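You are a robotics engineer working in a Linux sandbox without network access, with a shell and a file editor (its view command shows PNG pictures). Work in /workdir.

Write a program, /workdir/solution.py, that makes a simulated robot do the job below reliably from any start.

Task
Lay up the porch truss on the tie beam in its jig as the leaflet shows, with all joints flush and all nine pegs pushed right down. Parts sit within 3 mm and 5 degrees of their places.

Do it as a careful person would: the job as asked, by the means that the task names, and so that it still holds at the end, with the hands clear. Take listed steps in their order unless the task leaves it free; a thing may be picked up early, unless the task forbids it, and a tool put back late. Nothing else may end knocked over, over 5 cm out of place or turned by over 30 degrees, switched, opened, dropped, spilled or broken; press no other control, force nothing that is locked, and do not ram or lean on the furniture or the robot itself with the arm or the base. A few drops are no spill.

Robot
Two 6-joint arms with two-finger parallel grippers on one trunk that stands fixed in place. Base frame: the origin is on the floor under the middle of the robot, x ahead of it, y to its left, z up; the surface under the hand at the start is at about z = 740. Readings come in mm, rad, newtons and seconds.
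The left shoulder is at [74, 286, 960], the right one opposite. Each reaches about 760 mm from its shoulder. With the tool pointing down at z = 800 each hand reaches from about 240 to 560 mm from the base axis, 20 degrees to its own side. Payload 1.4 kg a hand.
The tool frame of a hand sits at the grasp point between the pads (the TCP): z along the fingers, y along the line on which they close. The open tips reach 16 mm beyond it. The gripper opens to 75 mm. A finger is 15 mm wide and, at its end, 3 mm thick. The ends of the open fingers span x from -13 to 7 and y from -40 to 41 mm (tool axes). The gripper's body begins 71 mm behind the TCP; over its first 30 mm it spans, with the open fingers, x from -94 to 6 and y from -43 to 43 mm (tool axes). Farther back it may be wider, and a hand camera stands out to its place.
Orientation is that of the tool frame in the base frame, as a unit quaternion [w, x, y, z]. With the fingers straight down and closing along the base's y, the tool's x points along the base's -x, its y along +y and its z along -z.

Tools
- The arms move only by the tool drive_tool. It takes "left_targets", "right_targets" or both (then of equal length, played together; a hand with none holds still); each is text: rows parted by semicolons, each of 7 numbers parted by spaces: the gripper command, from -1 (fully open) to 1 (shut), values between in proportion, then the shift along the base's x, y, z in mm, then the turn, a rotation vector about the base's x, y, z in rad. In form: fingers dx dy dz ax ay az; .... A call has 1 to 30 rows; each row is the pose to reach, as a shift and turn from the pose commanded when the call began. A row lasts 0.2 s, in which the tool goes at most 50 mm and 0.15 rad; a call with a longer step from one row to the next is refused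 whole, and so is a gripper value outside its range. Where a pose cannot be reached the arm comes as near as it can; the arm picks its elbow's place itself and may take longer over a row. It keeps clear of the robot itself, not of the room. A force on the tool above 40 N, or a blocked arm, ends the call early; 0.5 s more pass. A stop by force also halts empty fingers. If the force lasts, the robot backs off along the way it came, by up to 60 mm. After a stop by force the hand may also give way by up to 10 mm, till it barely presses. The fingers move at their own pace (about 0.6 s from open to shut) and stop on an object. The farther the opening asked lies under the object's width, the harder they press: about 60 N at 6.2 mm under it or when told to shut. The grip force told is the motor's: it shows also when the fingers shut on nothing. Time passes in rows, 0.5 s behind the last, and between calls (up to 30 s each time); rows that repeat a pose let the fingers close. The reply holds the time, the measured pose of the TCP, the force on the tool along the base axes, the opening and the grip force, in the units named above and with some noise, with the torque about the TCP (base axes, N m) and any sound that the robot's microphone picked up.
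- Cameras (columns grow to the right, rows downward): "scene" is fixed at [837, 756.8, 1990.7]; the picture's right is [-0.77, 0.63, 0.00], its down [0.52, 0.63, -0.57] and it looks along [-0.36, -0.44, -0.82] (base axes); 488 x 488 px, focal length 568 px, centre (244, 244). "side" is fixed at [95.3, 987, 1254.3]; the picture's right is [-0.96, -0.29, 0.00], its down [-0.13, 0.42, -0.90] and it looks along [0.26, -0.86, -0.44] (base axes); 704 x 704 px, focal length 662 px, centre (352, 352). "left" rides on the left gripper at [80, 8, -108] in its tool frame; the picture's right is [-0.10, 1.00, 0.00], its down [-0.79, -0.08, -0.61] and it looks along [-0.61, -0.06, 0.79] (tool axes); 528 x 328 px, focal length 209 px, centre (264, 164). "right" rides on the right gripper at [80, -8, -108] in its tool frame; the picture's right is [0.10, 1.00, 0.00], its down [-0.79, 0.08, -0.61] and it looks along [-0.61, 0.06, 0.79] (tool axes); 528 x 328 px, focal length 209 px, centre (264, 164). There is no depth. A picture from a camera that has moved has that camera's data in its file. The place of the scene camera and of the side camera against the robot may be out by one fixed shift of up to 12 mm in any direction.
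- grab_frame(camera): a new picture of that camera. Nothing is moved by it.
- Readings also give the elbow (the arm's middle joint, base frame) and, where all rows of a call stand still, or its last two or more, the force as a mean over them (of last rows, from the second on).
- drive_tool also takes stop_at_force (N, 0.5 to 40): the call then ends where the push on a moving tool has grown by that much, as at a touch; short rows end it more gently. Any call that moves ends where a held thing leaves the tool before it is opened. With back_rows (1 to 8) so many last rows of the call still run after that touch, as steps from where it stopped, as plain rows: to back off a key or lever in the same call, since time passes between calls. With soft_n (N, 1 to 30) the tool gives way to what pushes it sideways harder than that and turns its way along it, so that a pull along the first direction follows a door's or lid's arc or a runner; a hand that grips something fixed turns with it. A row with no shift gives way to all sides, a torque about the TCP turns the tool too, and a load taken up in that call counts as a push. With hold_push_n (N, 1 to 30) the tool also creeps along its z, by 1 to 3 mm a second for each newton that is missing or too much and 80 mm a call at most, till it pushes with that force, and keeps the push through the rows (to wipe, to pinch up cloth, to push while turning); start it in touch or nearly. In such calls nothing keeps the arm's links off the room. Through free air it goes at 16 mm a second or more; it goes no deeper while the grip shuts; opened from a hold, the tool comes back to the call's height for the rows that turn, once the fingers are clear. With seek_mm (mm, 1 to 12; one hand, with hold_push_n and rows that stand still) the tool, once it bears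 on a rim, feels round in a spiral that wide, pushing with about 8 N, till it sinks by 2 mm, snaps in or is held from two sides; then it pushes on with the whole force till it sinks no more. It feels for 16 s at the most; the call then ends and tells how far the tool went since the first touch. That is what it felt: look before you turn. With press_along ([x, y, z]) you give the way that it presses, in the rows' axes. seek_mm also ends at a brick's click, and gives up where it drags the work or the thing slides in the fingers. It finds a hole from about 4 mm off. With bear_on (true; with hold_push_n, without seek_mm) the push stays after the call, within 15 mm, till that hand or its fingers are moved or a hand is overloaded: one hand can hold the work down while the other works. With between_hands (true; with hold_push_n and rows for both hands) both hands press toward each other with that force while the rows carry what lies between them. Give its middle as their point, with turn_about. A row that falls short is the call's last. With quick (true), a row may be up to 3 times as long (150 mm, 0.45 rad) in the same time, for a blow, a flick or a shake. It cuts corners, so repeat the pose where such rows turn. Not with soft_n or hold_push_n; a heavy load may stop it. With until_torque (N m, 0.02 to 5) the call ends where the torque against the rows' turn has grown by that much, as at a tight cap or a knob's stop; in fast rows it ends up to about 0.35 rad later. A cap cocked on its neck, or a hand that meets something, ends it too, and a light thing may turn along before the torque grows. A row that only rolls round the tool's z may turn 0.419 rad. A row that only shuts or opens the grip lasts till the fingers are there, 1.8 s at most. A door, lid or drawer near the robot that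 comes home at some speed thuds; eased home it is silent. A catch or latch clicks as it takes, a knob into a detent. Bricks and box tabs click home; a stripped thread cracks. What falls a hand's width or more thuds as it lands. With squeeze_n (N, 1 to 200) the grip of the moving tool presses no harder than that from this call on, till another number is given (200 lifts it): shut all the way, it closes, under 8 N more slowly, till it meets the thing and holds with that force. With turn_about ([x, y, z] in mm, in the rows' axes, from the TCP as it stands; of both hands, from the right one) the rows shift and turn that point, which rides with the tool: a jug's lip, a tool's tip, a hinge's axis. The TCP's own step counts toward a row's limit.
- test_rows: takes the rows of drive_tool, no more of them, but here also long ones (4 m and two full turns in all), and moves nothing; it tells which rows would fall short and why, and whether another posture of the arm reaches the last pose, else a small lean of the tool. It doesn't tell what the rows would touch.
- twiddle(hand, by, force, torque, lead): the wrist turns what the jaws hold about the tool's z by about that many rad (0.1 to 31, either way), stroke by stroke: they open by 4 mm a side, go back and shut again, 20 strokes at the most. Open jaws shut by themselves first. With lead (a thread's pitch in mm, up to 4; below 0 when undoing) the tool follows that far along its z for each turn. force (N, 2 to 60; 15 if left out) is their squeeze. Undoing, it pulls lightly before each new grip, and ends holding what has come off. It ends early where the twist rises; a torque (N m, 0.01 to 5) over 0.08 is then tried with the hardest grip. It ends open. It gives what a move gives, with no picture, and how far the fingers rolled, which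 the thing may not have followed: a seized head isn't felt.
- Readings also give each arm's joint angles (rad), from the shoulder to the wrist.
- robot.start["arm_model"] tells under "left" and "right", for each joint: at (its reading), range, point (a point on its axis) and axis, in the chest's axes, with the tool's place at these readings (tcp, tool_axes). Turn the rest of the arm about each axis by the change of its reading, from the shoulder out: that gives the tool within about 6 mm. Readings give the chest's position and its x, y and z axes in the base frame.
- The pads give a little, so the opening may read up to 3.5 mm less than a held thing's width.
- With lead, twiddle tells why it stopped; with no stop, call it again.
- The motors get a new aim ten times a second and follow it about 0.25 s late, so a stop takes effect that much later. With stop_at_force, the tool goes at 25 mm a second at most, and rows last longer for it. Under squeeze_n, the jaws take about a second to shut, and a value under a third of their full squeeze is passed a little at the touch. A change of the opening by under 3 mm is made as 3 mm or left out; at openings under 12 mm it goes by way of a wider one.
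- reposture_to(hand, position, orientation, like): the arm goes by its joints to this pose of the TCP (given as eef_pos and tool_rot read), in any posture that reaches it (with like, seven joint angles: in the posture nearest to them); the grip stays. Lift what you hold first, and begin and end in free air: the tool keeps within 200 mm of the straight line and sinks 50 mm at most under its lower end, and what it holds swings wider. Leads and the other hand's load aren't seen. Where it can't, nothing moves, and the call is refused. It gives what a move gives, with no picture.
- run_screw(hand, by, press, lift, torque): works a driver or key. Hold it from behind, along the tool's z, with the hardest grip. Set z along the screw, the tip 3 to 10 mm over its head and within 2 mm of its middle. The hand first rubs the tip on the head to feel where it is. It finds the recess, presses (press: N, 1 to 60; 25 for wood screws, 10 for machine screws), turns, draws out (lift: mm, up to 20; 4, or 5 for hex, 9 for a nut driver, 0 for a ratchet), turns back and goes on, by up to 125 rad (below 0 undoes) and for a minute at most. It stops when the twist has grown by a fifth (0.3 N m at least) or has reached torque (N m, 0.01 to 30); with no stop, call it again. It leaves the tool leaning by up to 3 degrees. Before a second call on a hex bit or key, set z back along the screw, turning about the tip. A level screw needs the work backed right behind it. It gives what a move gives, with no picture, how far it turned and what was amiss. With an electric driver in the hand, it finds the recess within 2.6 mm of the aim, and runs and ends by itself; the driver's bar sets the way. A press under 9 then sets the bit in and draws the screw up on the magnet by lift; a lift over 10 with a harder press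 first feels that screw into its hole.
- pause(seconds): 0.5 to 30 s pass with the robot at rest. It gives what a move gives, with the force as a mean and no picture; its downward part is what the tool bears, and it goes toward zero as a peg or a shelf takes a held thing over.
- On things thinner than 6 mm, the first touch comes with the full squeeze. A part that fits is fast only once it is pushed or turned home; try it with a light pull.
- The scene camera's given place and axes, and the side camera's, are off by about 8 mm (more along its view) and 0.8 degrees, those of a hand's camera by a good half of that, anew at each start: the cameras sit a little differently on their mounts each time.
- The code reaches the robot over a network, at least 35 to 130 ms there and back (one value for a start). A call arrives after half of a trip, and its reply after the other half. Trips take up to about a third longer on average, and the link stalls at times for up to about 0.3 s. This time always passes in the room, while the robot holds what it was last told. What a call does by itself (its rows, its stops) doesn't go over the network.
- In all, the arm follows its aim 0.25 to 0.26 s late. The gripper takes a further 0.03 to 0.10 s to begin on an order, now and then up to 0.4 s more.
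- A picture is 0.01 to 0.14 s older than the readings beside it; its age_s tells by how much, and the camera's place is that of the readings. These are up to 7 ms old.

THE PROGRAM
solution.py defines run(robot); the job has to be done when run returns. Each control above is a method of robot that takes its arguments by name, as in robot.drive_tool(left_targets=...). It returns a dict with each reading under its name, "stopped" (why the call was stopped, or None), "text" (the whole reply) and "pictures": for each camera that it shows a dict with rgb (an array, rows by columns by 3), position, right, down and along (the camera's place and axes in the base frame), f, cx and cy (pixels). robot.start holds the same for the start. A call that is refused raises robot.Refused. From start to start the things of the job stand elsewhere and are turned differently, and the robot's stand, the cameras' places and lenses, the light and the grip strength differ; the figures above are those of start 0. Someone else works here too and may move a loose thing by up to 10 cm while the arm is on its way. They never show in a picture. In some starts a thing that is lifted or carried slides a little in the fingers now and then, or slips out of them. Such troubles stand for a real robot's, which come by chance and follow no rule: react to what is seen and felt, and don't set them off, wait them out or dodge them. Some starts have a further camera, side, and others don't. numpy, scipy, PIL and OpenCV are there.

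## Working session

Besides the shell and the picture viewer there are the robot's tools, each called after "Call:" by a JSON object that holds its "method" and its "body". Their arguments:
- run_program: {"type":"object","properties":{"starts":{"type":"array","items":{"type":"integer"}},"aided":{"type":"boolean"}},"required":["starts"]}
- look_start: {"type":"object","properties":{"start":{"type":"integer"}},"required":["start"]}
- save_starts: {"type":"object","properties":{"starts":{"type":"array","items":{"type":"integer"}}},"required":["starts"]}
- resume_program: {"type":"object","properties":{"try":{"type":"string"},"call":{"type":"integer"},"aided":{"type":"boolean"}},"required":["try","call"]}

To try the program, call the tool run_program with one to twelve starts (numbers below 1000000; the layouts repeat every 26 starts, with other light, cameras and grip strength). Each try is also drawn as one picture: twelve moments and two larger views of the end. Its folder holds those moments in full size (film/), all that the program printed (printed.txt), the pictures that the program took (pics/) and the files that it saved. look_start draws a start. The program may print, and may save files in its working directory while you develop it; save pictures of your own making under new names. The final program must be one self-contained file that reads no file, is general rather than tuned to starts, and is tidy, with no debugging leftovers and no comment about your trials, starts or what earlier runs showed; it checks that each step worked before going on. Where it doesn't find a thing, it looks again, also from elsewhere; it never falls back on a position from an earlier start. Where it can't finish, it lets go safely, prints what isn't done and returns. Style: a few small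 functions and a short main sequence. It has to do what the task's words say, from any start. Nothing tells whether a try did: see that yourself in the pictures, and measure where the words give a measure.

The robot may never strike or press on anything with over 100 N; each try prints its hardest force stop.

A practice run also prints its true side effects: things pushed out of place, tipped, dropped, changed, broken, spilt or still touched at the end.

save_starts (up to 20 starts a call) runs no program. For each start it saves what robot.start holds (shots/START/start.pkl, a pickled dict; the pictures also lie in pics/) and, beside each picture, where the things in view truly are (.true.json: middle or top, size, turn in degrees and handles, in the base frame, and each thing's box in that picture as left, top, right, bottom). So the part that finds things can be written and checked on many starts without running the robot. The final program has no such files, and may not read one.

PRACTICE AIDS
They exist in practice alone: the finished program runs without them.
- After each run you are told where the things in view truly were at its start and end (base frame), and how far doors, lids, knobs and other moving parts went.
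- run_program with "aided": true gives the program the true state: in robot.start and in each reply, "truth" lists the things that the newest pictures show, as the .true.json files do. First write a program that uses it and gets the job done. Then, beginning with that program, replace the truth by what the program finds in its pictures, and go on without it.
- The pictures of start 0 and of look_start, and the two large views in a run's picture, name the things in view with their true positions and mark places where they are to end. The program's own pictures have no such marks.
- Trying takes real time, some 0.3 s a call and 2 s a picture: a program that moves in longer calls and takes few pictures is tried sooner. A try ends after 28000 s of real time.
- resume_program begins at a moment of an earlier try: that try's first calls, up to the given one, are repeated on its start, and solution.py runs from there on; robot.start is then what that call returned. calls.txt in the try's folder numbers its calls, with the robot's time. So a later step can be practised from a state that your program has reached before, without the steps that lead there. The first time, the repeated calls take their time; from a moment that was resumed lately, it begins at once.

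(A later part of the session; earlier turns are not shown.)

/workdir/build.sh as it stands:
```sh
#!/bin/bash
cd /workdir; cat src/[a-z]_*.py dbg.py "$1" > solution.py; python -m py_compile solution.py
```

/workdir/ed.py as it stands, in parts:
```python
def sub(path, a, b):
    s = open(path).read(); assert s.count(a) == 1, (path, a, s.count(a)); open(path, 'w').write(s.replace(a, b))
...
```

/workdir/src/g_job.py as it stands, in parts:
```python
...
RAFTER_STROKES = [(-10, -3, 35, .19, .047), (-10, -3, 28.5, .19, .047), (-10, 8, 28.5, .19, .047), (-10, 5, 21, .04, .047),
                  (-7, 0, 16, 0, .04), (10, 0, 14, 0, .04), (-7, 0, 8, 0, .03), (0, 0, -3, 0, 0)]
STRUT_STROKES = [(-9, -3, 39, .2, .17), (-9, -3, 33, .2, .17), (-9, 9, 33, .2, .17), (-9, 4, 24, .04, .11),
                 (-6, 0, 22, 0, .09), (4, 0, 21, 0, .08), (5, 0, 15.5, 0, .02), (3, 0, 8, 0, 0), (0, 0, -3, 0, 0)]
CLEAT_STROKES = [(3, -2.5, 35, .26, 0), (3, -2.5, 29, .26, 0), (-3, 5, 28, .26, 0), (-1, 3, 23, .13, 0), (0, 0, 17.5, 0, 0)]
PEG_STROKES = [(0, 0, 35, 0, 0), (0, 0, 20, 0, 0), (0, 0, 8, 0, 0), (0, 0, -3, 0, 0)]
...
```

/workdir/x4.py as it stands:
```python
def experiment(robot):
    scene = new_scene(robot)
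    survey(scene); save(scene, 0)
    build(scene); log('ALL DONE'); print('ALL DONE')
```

```bash
cd /workdir && sed -n 1,125p runs/023_start60/log.txt | cut -c1-150
```

```text
[24] jig 0.87 617.01
[49] jig 0.86 588.4
[49] hint king post 0.86
[49] found king post 0.86
[49] hint right rafter 0.85
[49] found right rafter 0.85
[49] hint left rafter 0.83
[49] found left rafter 0.83
[49] hint peg rack 0.88
[49] found peg rack 0.88
[49] hint left strut 0.88
[54] found left strut 0.89
[54] hint right strut 0.85
[59] found right strut 0.84
[59] hint cleat 0.83
[59] found cleat 0.83
[59] hint cleat 0.78
[59] found cleat 0.78
[59] CHECKPOINT 0 140
[59] == king post left 54 0.15 0 True [273.57 -59.3  749.01] 0.27
[66]   off [ 0.06 -0.34 -1.99  0.1   0.   -0.67] s 0.88
[67] closed 53.8
[75]   off [ 1.03  0.22 -2.33  0.32  0.03 -0.32] s 0.87 slid [-0.92 -0.05 -1.15 -0.2  -0.3  -0.49]
[76]    want  -8.0  -4.0  26.0  -6.9  -6.3   0.4 | read  -6.8  -2.2  24.6  -6.6  -6.4   0.1 | F   0.9  -0.6   1.2
[77]    want  -8.0   6.5  26.0  -6.9  -6.3   0.4 | read  -7.2   0.6  22.7  -8.1  -6.1   0.7 | F   6.0  -7.2  -3.1
[78]    want  -8.0   3.7  19.0  -1.7  -6.3   0.1 | read  -6.4   0.2  17.3  -2.9  -6.3   0.4 | F  -3.9   5.3  -1.6
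[79]    want  -6.0   0.0  15.0  -0.0  -6.3   0.0 | read  -4.9  -0.1  13.0  -0.6  -6.2  -0.3 | F  -5.7   9.1  -1.1
[80]    want   7.0   0.0  14.5  -0.0  -6.3   0.0 | read   3.5   1.5  12.5  -0.0  -5.7  -0.2 | F  -6.5   6.1  -3.3
[81]    want   4.0   0.0   9.0  -0.0  -3.4  -0.0 | read   2.8   0.7   7.3   0.0  -3.4   0.0 | F  -4.7   5.0  -2.2
[82]    want   0.0   0.0  -3.0   0.0   0.0   0.0 | read   1.0   0.1  -2.0  -0.1  -0.6  -0.1 | F  -5.7   5.5   4.6
[85] SITS True 0.83 [ 0.29 -0.12  0.16  0.09 -0.01 -0.41]
[85] CHECKPOINT 1 185
[85] == left rafter left 38 0 0 True [272.61 -58.93 749.04] 0.7
[92]   off [ 1.25  1.58 -0.72 -0.02 -0.11 -0.13] s 0.88
[93] closed 37.6
[100]   off [ 1.18  1.16 -0.4   0.02 -0.15 -0.13] s 0.7 slid [-0.4  -0.02 -1.18  0.17 -0.14 -0.47]
[101]    want -10.0   3.3  28.5  10.9   2.7   0.3 | read  -9.8   4.4  27.6  10.9   2.5   0.3 | F   0.3  -0.2   1.7
[102]    want -10.0  -7.7  28.5  10.9   2.7   0.3 | read  -9.5  -0.4  27.1  12.4   2.5   0.1 | F   2.1   0.3   0.3
[103]    want -10.0  -4.6  21.0   2.3   2.7   0.1 | read -10.3  -0.2  21.8   4.0   2.5   0.2 | F  -3.8   4.9   4.5
[104]    want  -7.0   0.0  16.0   0.0   2.3  -0.0 | read  -9.3   0.5  16.7   0.6   2.7   0.3 | F  -7.0   4.6   1.3
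[105]    want  10.0   0.0  14.0   0.0   2.3  -0.0 | read   3.2   0.0  18.3   0.0   3.7   0.2 | F  -6.8   6.2   1.5
[106]    want  -7.0   0.0   8.0  -0.0   1.7  -0.0 | read   1.4  -0.2   5.9   0.5  -0.1   0.4 | F   4.8  -5.2  10.5
[107]    want  -0.0   0.0  -3.0   0.0   0.0   0.0 | read   2.7   0.6   3.2   0.4  -0.6   0.4 | F   2.6  -5.4  17.1
[107] STUCK
[115]   off [ 1.2   0.27  2.09  0.36 -0.46 -0.21] s 0.78 slid [-0.87 -0.01 -1.55  0.2   3.18 -0.23]
[116]    want -10.0   3.3  28.5  10.9   2.7   0.3 | read  -9.9   5.4  27.7  11.2   2.6   0.1 | F  -1.2   0.8   0.4
[117]    want -10.0  -7.7  28.5  10.9   2.7   0.3 | read  -9.3  -1.2  27.4  12.1   2.6   0.1 | F   0.5   2.6   0.7
[118]    want -10.0  -4.6  21.0   2.3   2.7   0.1 | read  -9.7  -0.8  21.5   3.5   2.6   0.1 | F  -1.0   0.0   3.7
[119]    want  -7.0  -0.0  16.0   0.0   2.3  -0.0 | read  -9.8   0.3  17.4   0.1   2.8   0.1 | F  -3.7   3.0   1.5
[120]    want  10.0  -0.0  14.0   0.0   2.3  -0.0 | read   2.9  -0.5  17.7  -0.3   3.6   0.1 | F  -5.8   5.5   2.1
[121]    want  -7.0  -0.0   8.0   0.0   1.7  -0.0 | read   1.9  -0.3   5.8   0.1  -0.1   0.1 | F   4.5  -4.9  11.5
[122]    want   0.0  -0.0  -3.0   0.0   0.0   0.0 | read   2.6  -0.3   3.9   0.0  -0.5   0.2 | F   2.8  -4.4  17.4
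[122] STUCK
[130]   off [ 0.13  1.45 -2.93  0.1   0.01 -0.31] s 0.71 slid [-1.19  0.01 -2.15  0.22  6.5  -0.12]
[131]    want -10.0   3.3  28.5  10.9   2.7   0.3 | read  -9.9   4.4  28.1  10.9   2.5   0.1 | F   0.4   0.9   0.1
[132]    want -10.0  -7.7  28.5  10.9   2.7   0.3 | read  -9.1  -0.4  28.6  12.3   2.4   0.1 | F   2.3   1.9   0.7
[133]    want -10.0  -4.6  21.0   2.3   2.7   0.1 | read  -9.5   0.1  22.7   4.0   2.4   0.0 | F   0.1   0.8   2.1
[134]    want  -7.0   0.0  16.0   0.0   2.3  -0.0 | read  -9.2   1.3  17.7   0.8   2.5   0.1 | F   1.8  -1.5   1.7
[135]    want  10.0   0.0  14.0   0.0   2.3  -0.0 | read   3.0   0.2  17.7   0.2   3.4  -0.1 | F  -6.9   5.5   0.3
[136]    want  -7.0   0.0   8.0  -0.0   1.7   0.0 | read   2.0   0.6   7.1   0.3   0.1   0.2 | F   4.7  -5.9   6.2
[137]    want  -0.0   0.0  -3.0   0.0   0.0   0.0 | read   2.3   0.7   3.1   0.3  -0.5   0.2 | F  -4.4   1.3  18.8
[137] STUCK
[145]   off [ 0.7  -0.07  0.24  0.2  -0.24 -0.1 ] s 0.75 slid [-1.68 -0.02 -2.62  0.26  9.9  -0.08]
[146]    want -10.0   3.3  28.5  10.9   2.7   0.3 | read  -9.8   3.9  27.8  11.1   2.5   0.3 | F  -0.8  -1.5   1.6
[147]    want -10.0  -7.7  28.5  10.9   2.7   0.3 | read  -8.7  -0.7  27.6  12.0   2.5  -0.1 | F  -0.7   4.6   0.6
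[148]    want -10.0  -4.6  21.0   2.3   2.7   0.1 | read  -9.1  -0.2  21.9   3.4   2.5  -0.0 | F  -3.8   2.1   5.6
[149]    want  -7.0   0.0  16.0   0.0   2.3  -0.0 | read  -8.7   0.3  17.8   0.4   2.7   0.1 | F   1.6  -3.3   4.6
[150]    want  10.0   0.0  14.0   0.0   2.3  -0.0 | read   0.1  -0.5  20.1  -0.3   4.2  -0.1 | F  -7.6   7.0   5.4
[151]    want  -7.0   0.0   8.0  -0.0   1.7   0.0 | read  -0.7   0.4   8.6   0.0   0.4   0.0 | F   2.6  -3.7  11.1
[152]    want  -0.0   0.0  -3.0   0.0   0.0   0.0 | read  -0.5   0.6   6.7   0.0   0.4   0.0 | F  -5.6   2.6  22.1
[152] STUCK
[153] TROUBLE the left rafter does not go in [37.6, 75.0]
[160]   off [ 0.21  1.08 -1.87 -0.06 -0.02 -0.44] s 0.8 slid [-1.99  0.02 -3.02  0.27 12.48 -0.09]
[161]    want   0.0  -0.0  -2.0   0.0   0.0   0.0 | read   0.1   1.8  -0.3  -0.1  -0.1  -0.3 | F   0.6  -2.4   7.8
[164] SITS True 0.86 [-0.02  1.44  0.27 -0.04  0.03 -0.4 ]
[164] == left rafter left 38 0 0 True [271.45 -59.05 749.03] 0.0
[171]   off [ 0.4   0.86 -2.18  0.35 -0.   -0.35] s 0.8
[172] closed 37.6
[179]   off [ 0.72  1.14 -1.3   0.14  0.03 -0.12] s 0.74 slid [-0.23 -0.01 -0.23  0.13 -0.14 -0.26]
[180]    want -10.0   3.3  28.5  10.9   2.7   0.3 | read  -9.6   4.6  28.6  10.9   2.6   0.2 | F  -4.4   3.8   1.7
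[181]    want -10.0  -7.7  28.5  10.9   2.7   0.3 | read  -9.1  -1.4  28.5  11.9   2.5  -0.0 | F   1.1   1.3  -0.8
[182]    want -10.0  -4.6  21.0   2.3   2.7   0.1 | read -10.3  -0.9  22.5   3.7   2.6   0.1 | F  -3.6   2.8   4.2
[183]    want  -7.0   0.0  16.0  -0.0   2.3  -0.0 | read -10.1   0.2  19.0   0.2   2.9   0.2 | F  -2.1  -0.2   3.6
[184]    want  10.0   0.0  14.0  -0.0   2.3  -0.0 | read   3.3  -0.5  18.7  -0.2   3.7   0.1 | F  -7.4   5.3   2.6
[185]    want  -7.0   0.0   8.0  -0.0   1.7  -0.0 | read   1.5  -0.3   6.4   0.0  -0.2   0.3 | F   4.8  -7.1  11.8
[186]    want   0.0   0.0  -3.0   0.0   0.0   0.0 | read   2.7  -0.1   4.2   0.1  -0.6   0.2 | F   2.8  -4.2  18.6
[186] STUCK
[194]   off [ 0.83  0.79  0.64  0.2  -0.47 -0.14] s 0.86 slid [-0.6   0.   -0.64  0.1   2.91 -0.08]
[195]    want -10.0   3.3  28.5  10.9   2.7   0.3 | read  -9.9   4.6  27.3  11.3   2.5   0.2 | F  -1.1   0.1   2.2
[196]    want -10.0  -7.7  28.5  10.9   2.7   0.3 | read  -9.6  -0.2  27.4  12.1   2.7  -0.1 | F   0.1   3.3   0.7
[197]    want -10.0  -4.6  21.0   2.3   2.7   0.1 | read -10.5  -0.6  20.3   3.5   2.6   0.1 | F  -4.6   3.4   4.2
[198]    want  -7.0   0.0  16.0  -0.0   2.3   0.0 | read  -9.8   0.1  18.1   0.5   3.0   0.2 | F  -5.5   3.2   3.9
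[199]    want  10.0   0.0  14.0  -0.0   2.3   0.0 | read   2.6  -0.1  19.2  -0.1   4.0  -0.1 | F  -7.2   5.4   3.7
[200]    want  -7.0   0.0   8.0  -0.0   1.7   0.0 | read  -1.1   0.4   2.8   0.3   0.6   0.0 | F   6.1  -5.8   3.0
[201]    want  -0.0   0.0  -3.0   0.0   0.0   0.0 | read   0.0   0.1   0.8   0.1   0.3   0.1 | F   4.6  -3.8   7.9
[204] SITS True 0.9 [-0.31  0.7   1.13 -0.08  0.26 -0.12]
[204] CHECKPOINT 2 388
[204] == right rafter right 38 0 0 True [273.77 -59.09 749.02] 0.0
[214]   off [-0.27  0.21  0.46  0.06  0.13  0.13] s 0.78
[215] closed 37.6
[222]   off [-0.94  0.11  0.96  0.25 -0.35 -0.14] s 0.59 slid [ 0.94 -0.24 -1.65 -0.3   0.62 -0.09]
[223]    want -10.0  -3.3  28.5 -10.9   2.7  -0.3 | read -11.0  -1.3  28.2 -10.9   2.7  -0.5 | F  -3.9  -0.3  -0.1
[224]    want -10.0   7.7  28.5 -10.9   2.7  -0.3 | read -10.1   0.9  28.0 -12.4   2.6  -0.1 | F   6.2  -0.5  -1.0
[225]    want -10.0   4.6  21.0  -2.3   2.7  -0.1 | read -10.6   1.0  20.5  -3.4   2.8   0.1 | F  -4.5  -1.8  -0.7
[226]    want  -7.0  -0.0  16.0   0.0   2.3   0.0 | read -10.3  -0.4  18.9  -0.5   3.0  -0.0 | F   4.2   3.5   5.1
[227]    want  10.0   0.0  14.0   0.0   2.3   0.0 | read   1.1   0.5  19.9   0.3   4.0   0.4 | F  -6.9  -3.9   2.4
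[228]    want  -7.0  -0.0   8.0  -0.0   1.7   0.0 | read  -3.6  -0.5   5.2  -0.1   1.1   0.1 | F   4.7   6.5  -0.3
[229]    want   0.0   0.0  -3.0   0.0   0.0   0.0 | read  -2.3  -0.2   2.5  -0.2   0.6   0.3 | F  -0.2  -0.4  10.3
[232] SITS True 0.84 [-0.53 -0.33 -1.27 -0.07 -0.17  0.02]
[232] CHECKPOINT 3 431
[232] == left strut right 30 0 0 False [324.65 -94.1  779.54] 3.97
[239]   off [-0.59 -0.77 -0.04 -0.06 -0.02 -0.37] s 0.9
[240] closed 29.1
[248]   off [-0.53  0.52 -0.16  0.11 -0.14  0.07] s 0.9 slid [-0.48 -0.14 -1.4   0.05 -0.07 -0.33]
[249]    want   0.0   0.0  -2.0   0.0   0.0   0.0 | read   0.5   0.1  -0.3  -0.1   0.1   0.1 | F  -2.2  -2.8   3.5
[252] SITS True 0.86 [ 0.61  0.4  -0.73  0.09 -0.08  0.04]
[252] == left strut left 30 0.15 0 True [273.27 -59.17 749.05] 0.97
[261]   off [ 0.63  0.39 -1.84  0.02 -0.15 -0.33] s 0.9
[262] closed 29.3
[270]   off [ 1.31  0.49 -1.89  0.2   0.21 -0.2 ] s 0.83 slid [-0.07  0.06 -0.18  0.46 -0.09  0.03]
[271]    want  -9.0   2.4  32.9  11.4   9.7   1.0 | read  -9.8   3.0  33.0  11.6   9.6   0.9 | F  -2.4   2.7   4.8
[272]    want  -9.0  -9.6  32.9  11.4   9.7   1.0 | read  -9.7  -0.2  32.0  13.4   9.5   1.0 | F   3.6  -4.6  -0.8
[273]    want  -9.0  -3.8  24.0   2.3   6.3   0.1 | read  -9.9  -0.3  22.5   3.3   6.5   0.0 | F  -3.3   4.0  -0.4
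[274]    want  -6.0   0.0  22.0   0.0   5.2  -0.0 | read  -7.5   0.1  20.2   0.0   5.2  -0.0 | F  -4.8   3.8   1.3
[275]    want   4.0   0.0  21.0  -0.0   4.6  -0.0 | read   1.8   0.5  18.1   0.1   4.6  -0.3 | F   2.0  -3.1  -1.2
```

```bash
cd /workdir && for s in 60 48; do awk '/== cleat/{p=1} /== peg/{p=0} p' runs/023_start$s/log.txt | cut -c1-130; echo; done
```

```text
[329] == cleat left 36.8 0 0 True [380.01  91.18 749.18] 0.0
[338]   off [ 1.59  0.83 -1.06 -0.04  0.14 -0.39] s 0.87
[339] closed 35.9
[346]   off [ 0.47 -0.16 -0.97  0.15 -0.21 -0.17] s 0.86 slid [-0.71 -0.18  0.73 -0.22  0.08 -0.11]
[347]    want   3.0  -2.8  29.0 -14.9  -0.2   1.4 | read   4.2  -2.4  27.4 -14.9  -0.3   1.3 | F  -2.0   2.1   1.4
[348]    want  -3.0   4.5  28.1 -14.9  -0.2   1.4 | read   1.8  -2.8  26.9 -16.2  -0.8   1.2 | F   4.6  -2.1   2.8
[349]    want  -1.0   2.1  23.1  -7.4  -0.1   1.4 | read   1.9  -1.4  26.2  -8.7  -0.2   1.4 | F  -3.2   4.1  10.3
[350]    want   0.0   0.0  17.5   0.0  -0.0   1.4 | read   1.5  -0.2  26.0  -0.6   0.1   1.3 | F  -1.8   3.1  20.3
[350] STUCK
[357]   off [ 0.8   0.58 -1.15 -0.24 -0.04 -0.25] s 0.86 slid [-0.76 -0.22  0.82 -0.35  0.03 -0.16]
[358]    want   3.0  -2.8  29.0 -14.9  -0.2   1.4 | read   3.5  -2.6  26.9 -15.3   0.0   1.3 | F  -5.5   3.5   3.9
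[359]    want  -3.0   4.5  28.1 -14.9  -0.2   1.4 | read   2.2  -2.6  27.0 -16.4  -0.9   0.9 | F   5.5  -0.9   3.1
[360]    want  -1.0   2.1  23.1  -7.4  -0.1   1.4 | read   2.2  -1.1  26.1  -8.4  -0.5   1.2 | F  -2.8   3.1  13.2
[361]    want   0.0  -0.0  17.5  -0.0   0.0   1.4 | read   2.4  -0.2  25.9  -0.6   0.0   1.1 | F  -0.9   3.0  20.2
[361] STUCK
[368]   off [ 1.59  1.34 -0.69 -0.22 -0.38 -0.1 ] s 0.82 slid [-0.72 -0.22  0.74 -0.34 -0.03 -0.08]
[369]    want   3.0  -2.8  29.0 -14.9  -0.2   1.4 | read   4.2  -2.8  28.5 -15.4  -0.1   1.4 | F  -2.2   0.8   1.7
[370]    want  -3.0   4.5  28.1 -14.9  -0.2   1.4 | read  -0.9  -1.5  27.4 -15.9  -0.3   1.1 | F   4.8  -2.7  -1.8
[371]    want  -1.0   2.1  23.1  -7.4  -0.1   1.4 | read  -0.4  -0.5  23.1  -8.5   0.1   1.3 | F  -3.1   2.5   0.6
[372]    want   0.0  -0.0  17.5   0.0   0.0   1.4 | read  -0.7   0.2  15.1  -0.4   0.2   1.3 | F  -3.8   3.1  -0.6
[375] SITS True 0.81 [-0.17 -0.2  -0.35  0.02 -0.02  0.01]
[375] CHECKPOINT 6 650
[375] == cleat left 36.8 0.15 0 False [262.     4.   779.04] 3.13
[381]   off [ 1.58  0.76 -1.39  0.03 -0.34 -0.21] s 0.84
[382] closed 36.1
[389]   off [ 0.81  0.04 -1.68  0.01 -0.36 -0.28] s 0.91 slid [-0.74 -0.13  0.71 -0.04 -0.12 -0.01]
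[390]    want   0.0   0.0  -2.0   0.0   0.0   0.0 | read   1.7   0.8  -1.1   0.2  -0.1  -0.1 | F   0.6  -0.5   6.9
[393] SITS True 0.89 [ 1.06  0.24 -0.72  0.08  0.   -0.43]
[393] == cleat right 36.8 0 0 True [ 381.27 -209.07  748.91] 0.0
[402]   off [-0.4   0.51 -0.58  0.33  0.17  0.13] s 0.86
[403] closed 35.9
[410]   off [ 1.09  0.12 -0.49  0.23 -0.54 -0.35] s 0.8 slid [-0.36 -0.05  0.03 -0.04 -0.24  0.01]
[411]    want   3.0   2.8  29.0  14.9  -0.2  -1.4 | read   2.8   2.7  29.0  15.2  -0.1  -1.7 | F  -1.2  -0.5   0.6
[412]    want  -3.0  -4.5  28.1  14.9  -0.2  -1.4 | read  -0.7   1.6  27.9  16.2  -0.3  -1.4 | F   4.8   0.7  -2.2
[413]    want  -1.0  -2.1  23.1   7.4  -0.1  -1.4 | read  -0.6   1.3  26.0   8.3   0.2  -1.3 | F  -2.3  -2.5   9.5
[414]    want   0.0  -0.0  17.5  -0.0  -0.0  -1.4 | read  -0.9   0.7  17.4   0.5   0.3  -1.4 | F  -4.9  -2.0   0.6
[417] SITS True 0.86 [ 0.65  0.72 -0.31  0.03  0.12  0.25]
[417] CHECKPOINT 7 715

[189] == cleat left 36.8 0 0 True [339.57  40.26 749.37] 0.0
[196]   off [ 1.2   0.32 -0.4  -0.19 -0.11 -0.07] s 0.8
[197] closed 35.9
[204]   off [-0.12 -1.17  0.88  0.12 -0.42  0.24] s 0.86 slid [-0.88 -0.33  1.09 -0.52 -0.06 -0.19]
[205]    want   3.0  -2.8  29.0 -14.9  -0.2   1.4 | read   3.0  -2.2  27.5 -14.8  -0.3   1.8 | F  -1.9   1.5   0.5
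[206]    want  -3.0   4.5  28.1 -14.9  -0.2   1.4 | read  -0.2  -0.8  27.4 -15.9  -0.7   1.4 | F   5.7  -1.8  -0.2
[207]    want  -1.0   2.1  23.1  -7.4  -0.1   1.4 | read   0.4  -0.5  23.5  -8.0  -0.6   1.4 | F  -3.2   3.4   2.3
[208]    want   0.0   0.0  17.5   0.0   0.0   1.4 | read   0.9   0.0  17.1  -0.3  -0.2   1.5 | F  -4.1   3.0   0.9
[211] SITS True 0.83 [ 0.89  0.06 -0.36 -0.05  0.04 -0.13]
[211] CHECKPOINT 6 383
[211] == cleat right 36.8 -0.3 0 True [ 338.22 -259.83  749.06] 2.71
[220]   off [-2.22  1.29 -3.04 -0.18  0.46 -0.08] s 0.9
[221] closed 36.3
[229]   off [ 0.69  0.14 -0.4   0.19  0.04  0.08] s 0.87 slid [ 0.73  0.06 -0.3   0.03 -0.06  0.12]
[230]    want   3.0   2.8  29.0  14.9  -0.2  -1.4 | read   4.4   3.2  28.3  15.0  -0.0  -1.5 | F   0.7  -0.4   1.4
[231]    want  -3.0  -4.5  28.1  14.9  -0.2  -1.4 | read   2.1   1.3  26.4  16.1  -0.7  -1.1 | F   4.3   0.9   7.9
[232]    want  -1.0  -2.1  23.1   7.4  -0.1  -1.4 | read   2.5   0.3  26.6   8.0  -0.4  -0.9 | F   0.7   0.2  14.2
[233]    want   0.0  -0.0  17.5  -0.0  -0.0  -1.4 | read   1.5  -2.6  25.8  -0.7   0.3  -0.8 | F   5.1   3.7  20.1
[233] STUCK
[240]   off [-0.12 -0.59 -0.15  0.27 -0.04 -0.12] s 0.83 slid [ 0.74  0.1  -0.31  0.1  -0.22  0.16]
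[241]    want   3.0   2.8  29.0  14.9  -0.2  -1.4 | read   3.4   2.7  26.6  15.1  -0.1  -1.4 | F  -0.4   0.7   3.0
[242]    want  -3.0  -4.5  28.1  14.9  -0.2  -1.4 | read   2.5   1.9  26.3  16.5  -1.0  -1.2 | F   4.3   1.3   7.3
[243]    want  -1.0  -2.1  23.1   7.4  -0.1  -1.4 | read   3.1   0.8  26.2   7.9  -0.7  -0.8 | F   1.9   1.4  19.5
[244]    want  -0.0  -0.0  17.5  -0.0  -0.0  -1.4 | read   1.8  -2.6  25.9  -1.0  -0.1  -0.4 | F   4.9   4.3  21.4
[244] STUCK
[251]   off [ 0.67 -0.06 -0.06  0.33 -0.17  0.06] s 0.89 slid [ 0.74  0.1  -0.33  0.1  -0.23  0.16]
[252]    want   3.0   2.8  29.0  14.9  -0.2  -1.4 | read   4.3   2.6  30.4  15.2  -0.2  -1.5 | F  -0.2   0.6   1.8
[253]    want  -3.0  -4.5  28.1  14.9  -0.2  -1.4 | read  -0.6   1.0  27.1  16.1  -0.3  -1.2 | F   4.4   1.6   0.5
[254]    want  -1.0  -2.1  23.1   7.4  -0.1  -1.4 | read  -0.7   0.4  23.5   8.3   0.4  -0.9 | F  -2.7  -1.3   3.1
[255]    want   0.0   0.0  17.5  -0.0   0.0  -1.4 | read  -0.1  -0.4  16.9   0.5   0.6  -1.2 | F  -4.3  -1.5   1.8
[258] SITS True 0.83 [ 0.84  0.75 -0.35 -0.03 -0.01  0.76]
[258] CHECKPOINT 7 467
```

```bash
cd /workdir && cat ed.py && python - <<'E'
from ed import *
sub('src/g_job.py', """                  (-7, 0, 16, 0, .04), (10, 0, 14, 0, .04), (-7, 0, 8, 0, .03), (0, 0, -3, 0, 0)]""",
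"""                  (-7, 0, 16, 0, .04), (9, 0, 14, 0, .04), (-11, 0, 14, 0, .048), (6, 0, 7, 0, .02), (-9, 0, 7, 0, .03),
                  (0, 0, -3, 0, 0)]""")
sub('src/g_job.py', """CLEAT_STROKES = [(3, -2.5, 35, .26, 0), (3, -2.5, 29, .26, 0), (-3, 5, 28, .26, 0), (-1, 3, 23, .13, 0), (0, 0, 17.5, 0, 0)]""",
"""CLEAT_STROKES = [(3, -2.5, 35, .26, 0), (3, -2.5, 30.5, .26, 0), (-6, -1, 30.5, .26, 0), (-5, 5, 28, .26, 0),
                 (-2, 3, 23, .13, 0), (0, 0, 17.5, 0, 0)]""")
E
./build.sh x4.py; grep -n "RAFTER_STROKES =" -A3 solution.py
```

```text
def sub(path, a, b):
    s = open(path).read(); assert s.count(a) == 1, (path, a, s.count(a)); open(path, 'w').write(s.replace(a, b))
def between(path, a, b, new):
    s = open(path).read(); assert s.count(a) == 1, (path, a, s.count(a)); i = s.index(a); j = s.index(b, i) if b else len(s)
    open(path, 'w').write(s[:i] + new + s[j:])
980:RAFTER_STROKES = [(-10, -3, 35, .19, .047), (-10, -3, 28.5, .19, .047), (-10, 8, 28.5, .19, .047), (-10, 5, 21, .04, .047),
981-                  (-7, 0, 16, 0, .04), (9, 0, 14, 0, .04), (-11, 0, 14, 0, .048), (6, 0, 7, 0, .02), (-9, 0, 7, 0, .03),
982-                  (0, 0, -3, 0, 0)]
983-STRUT_STROKES = [(-9, -3, 39, .2, .17), (-9, -3, 33, .2, .17), (-9, 9, 33, .2, .17), (-9, 4, 24, .04, .11),
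```

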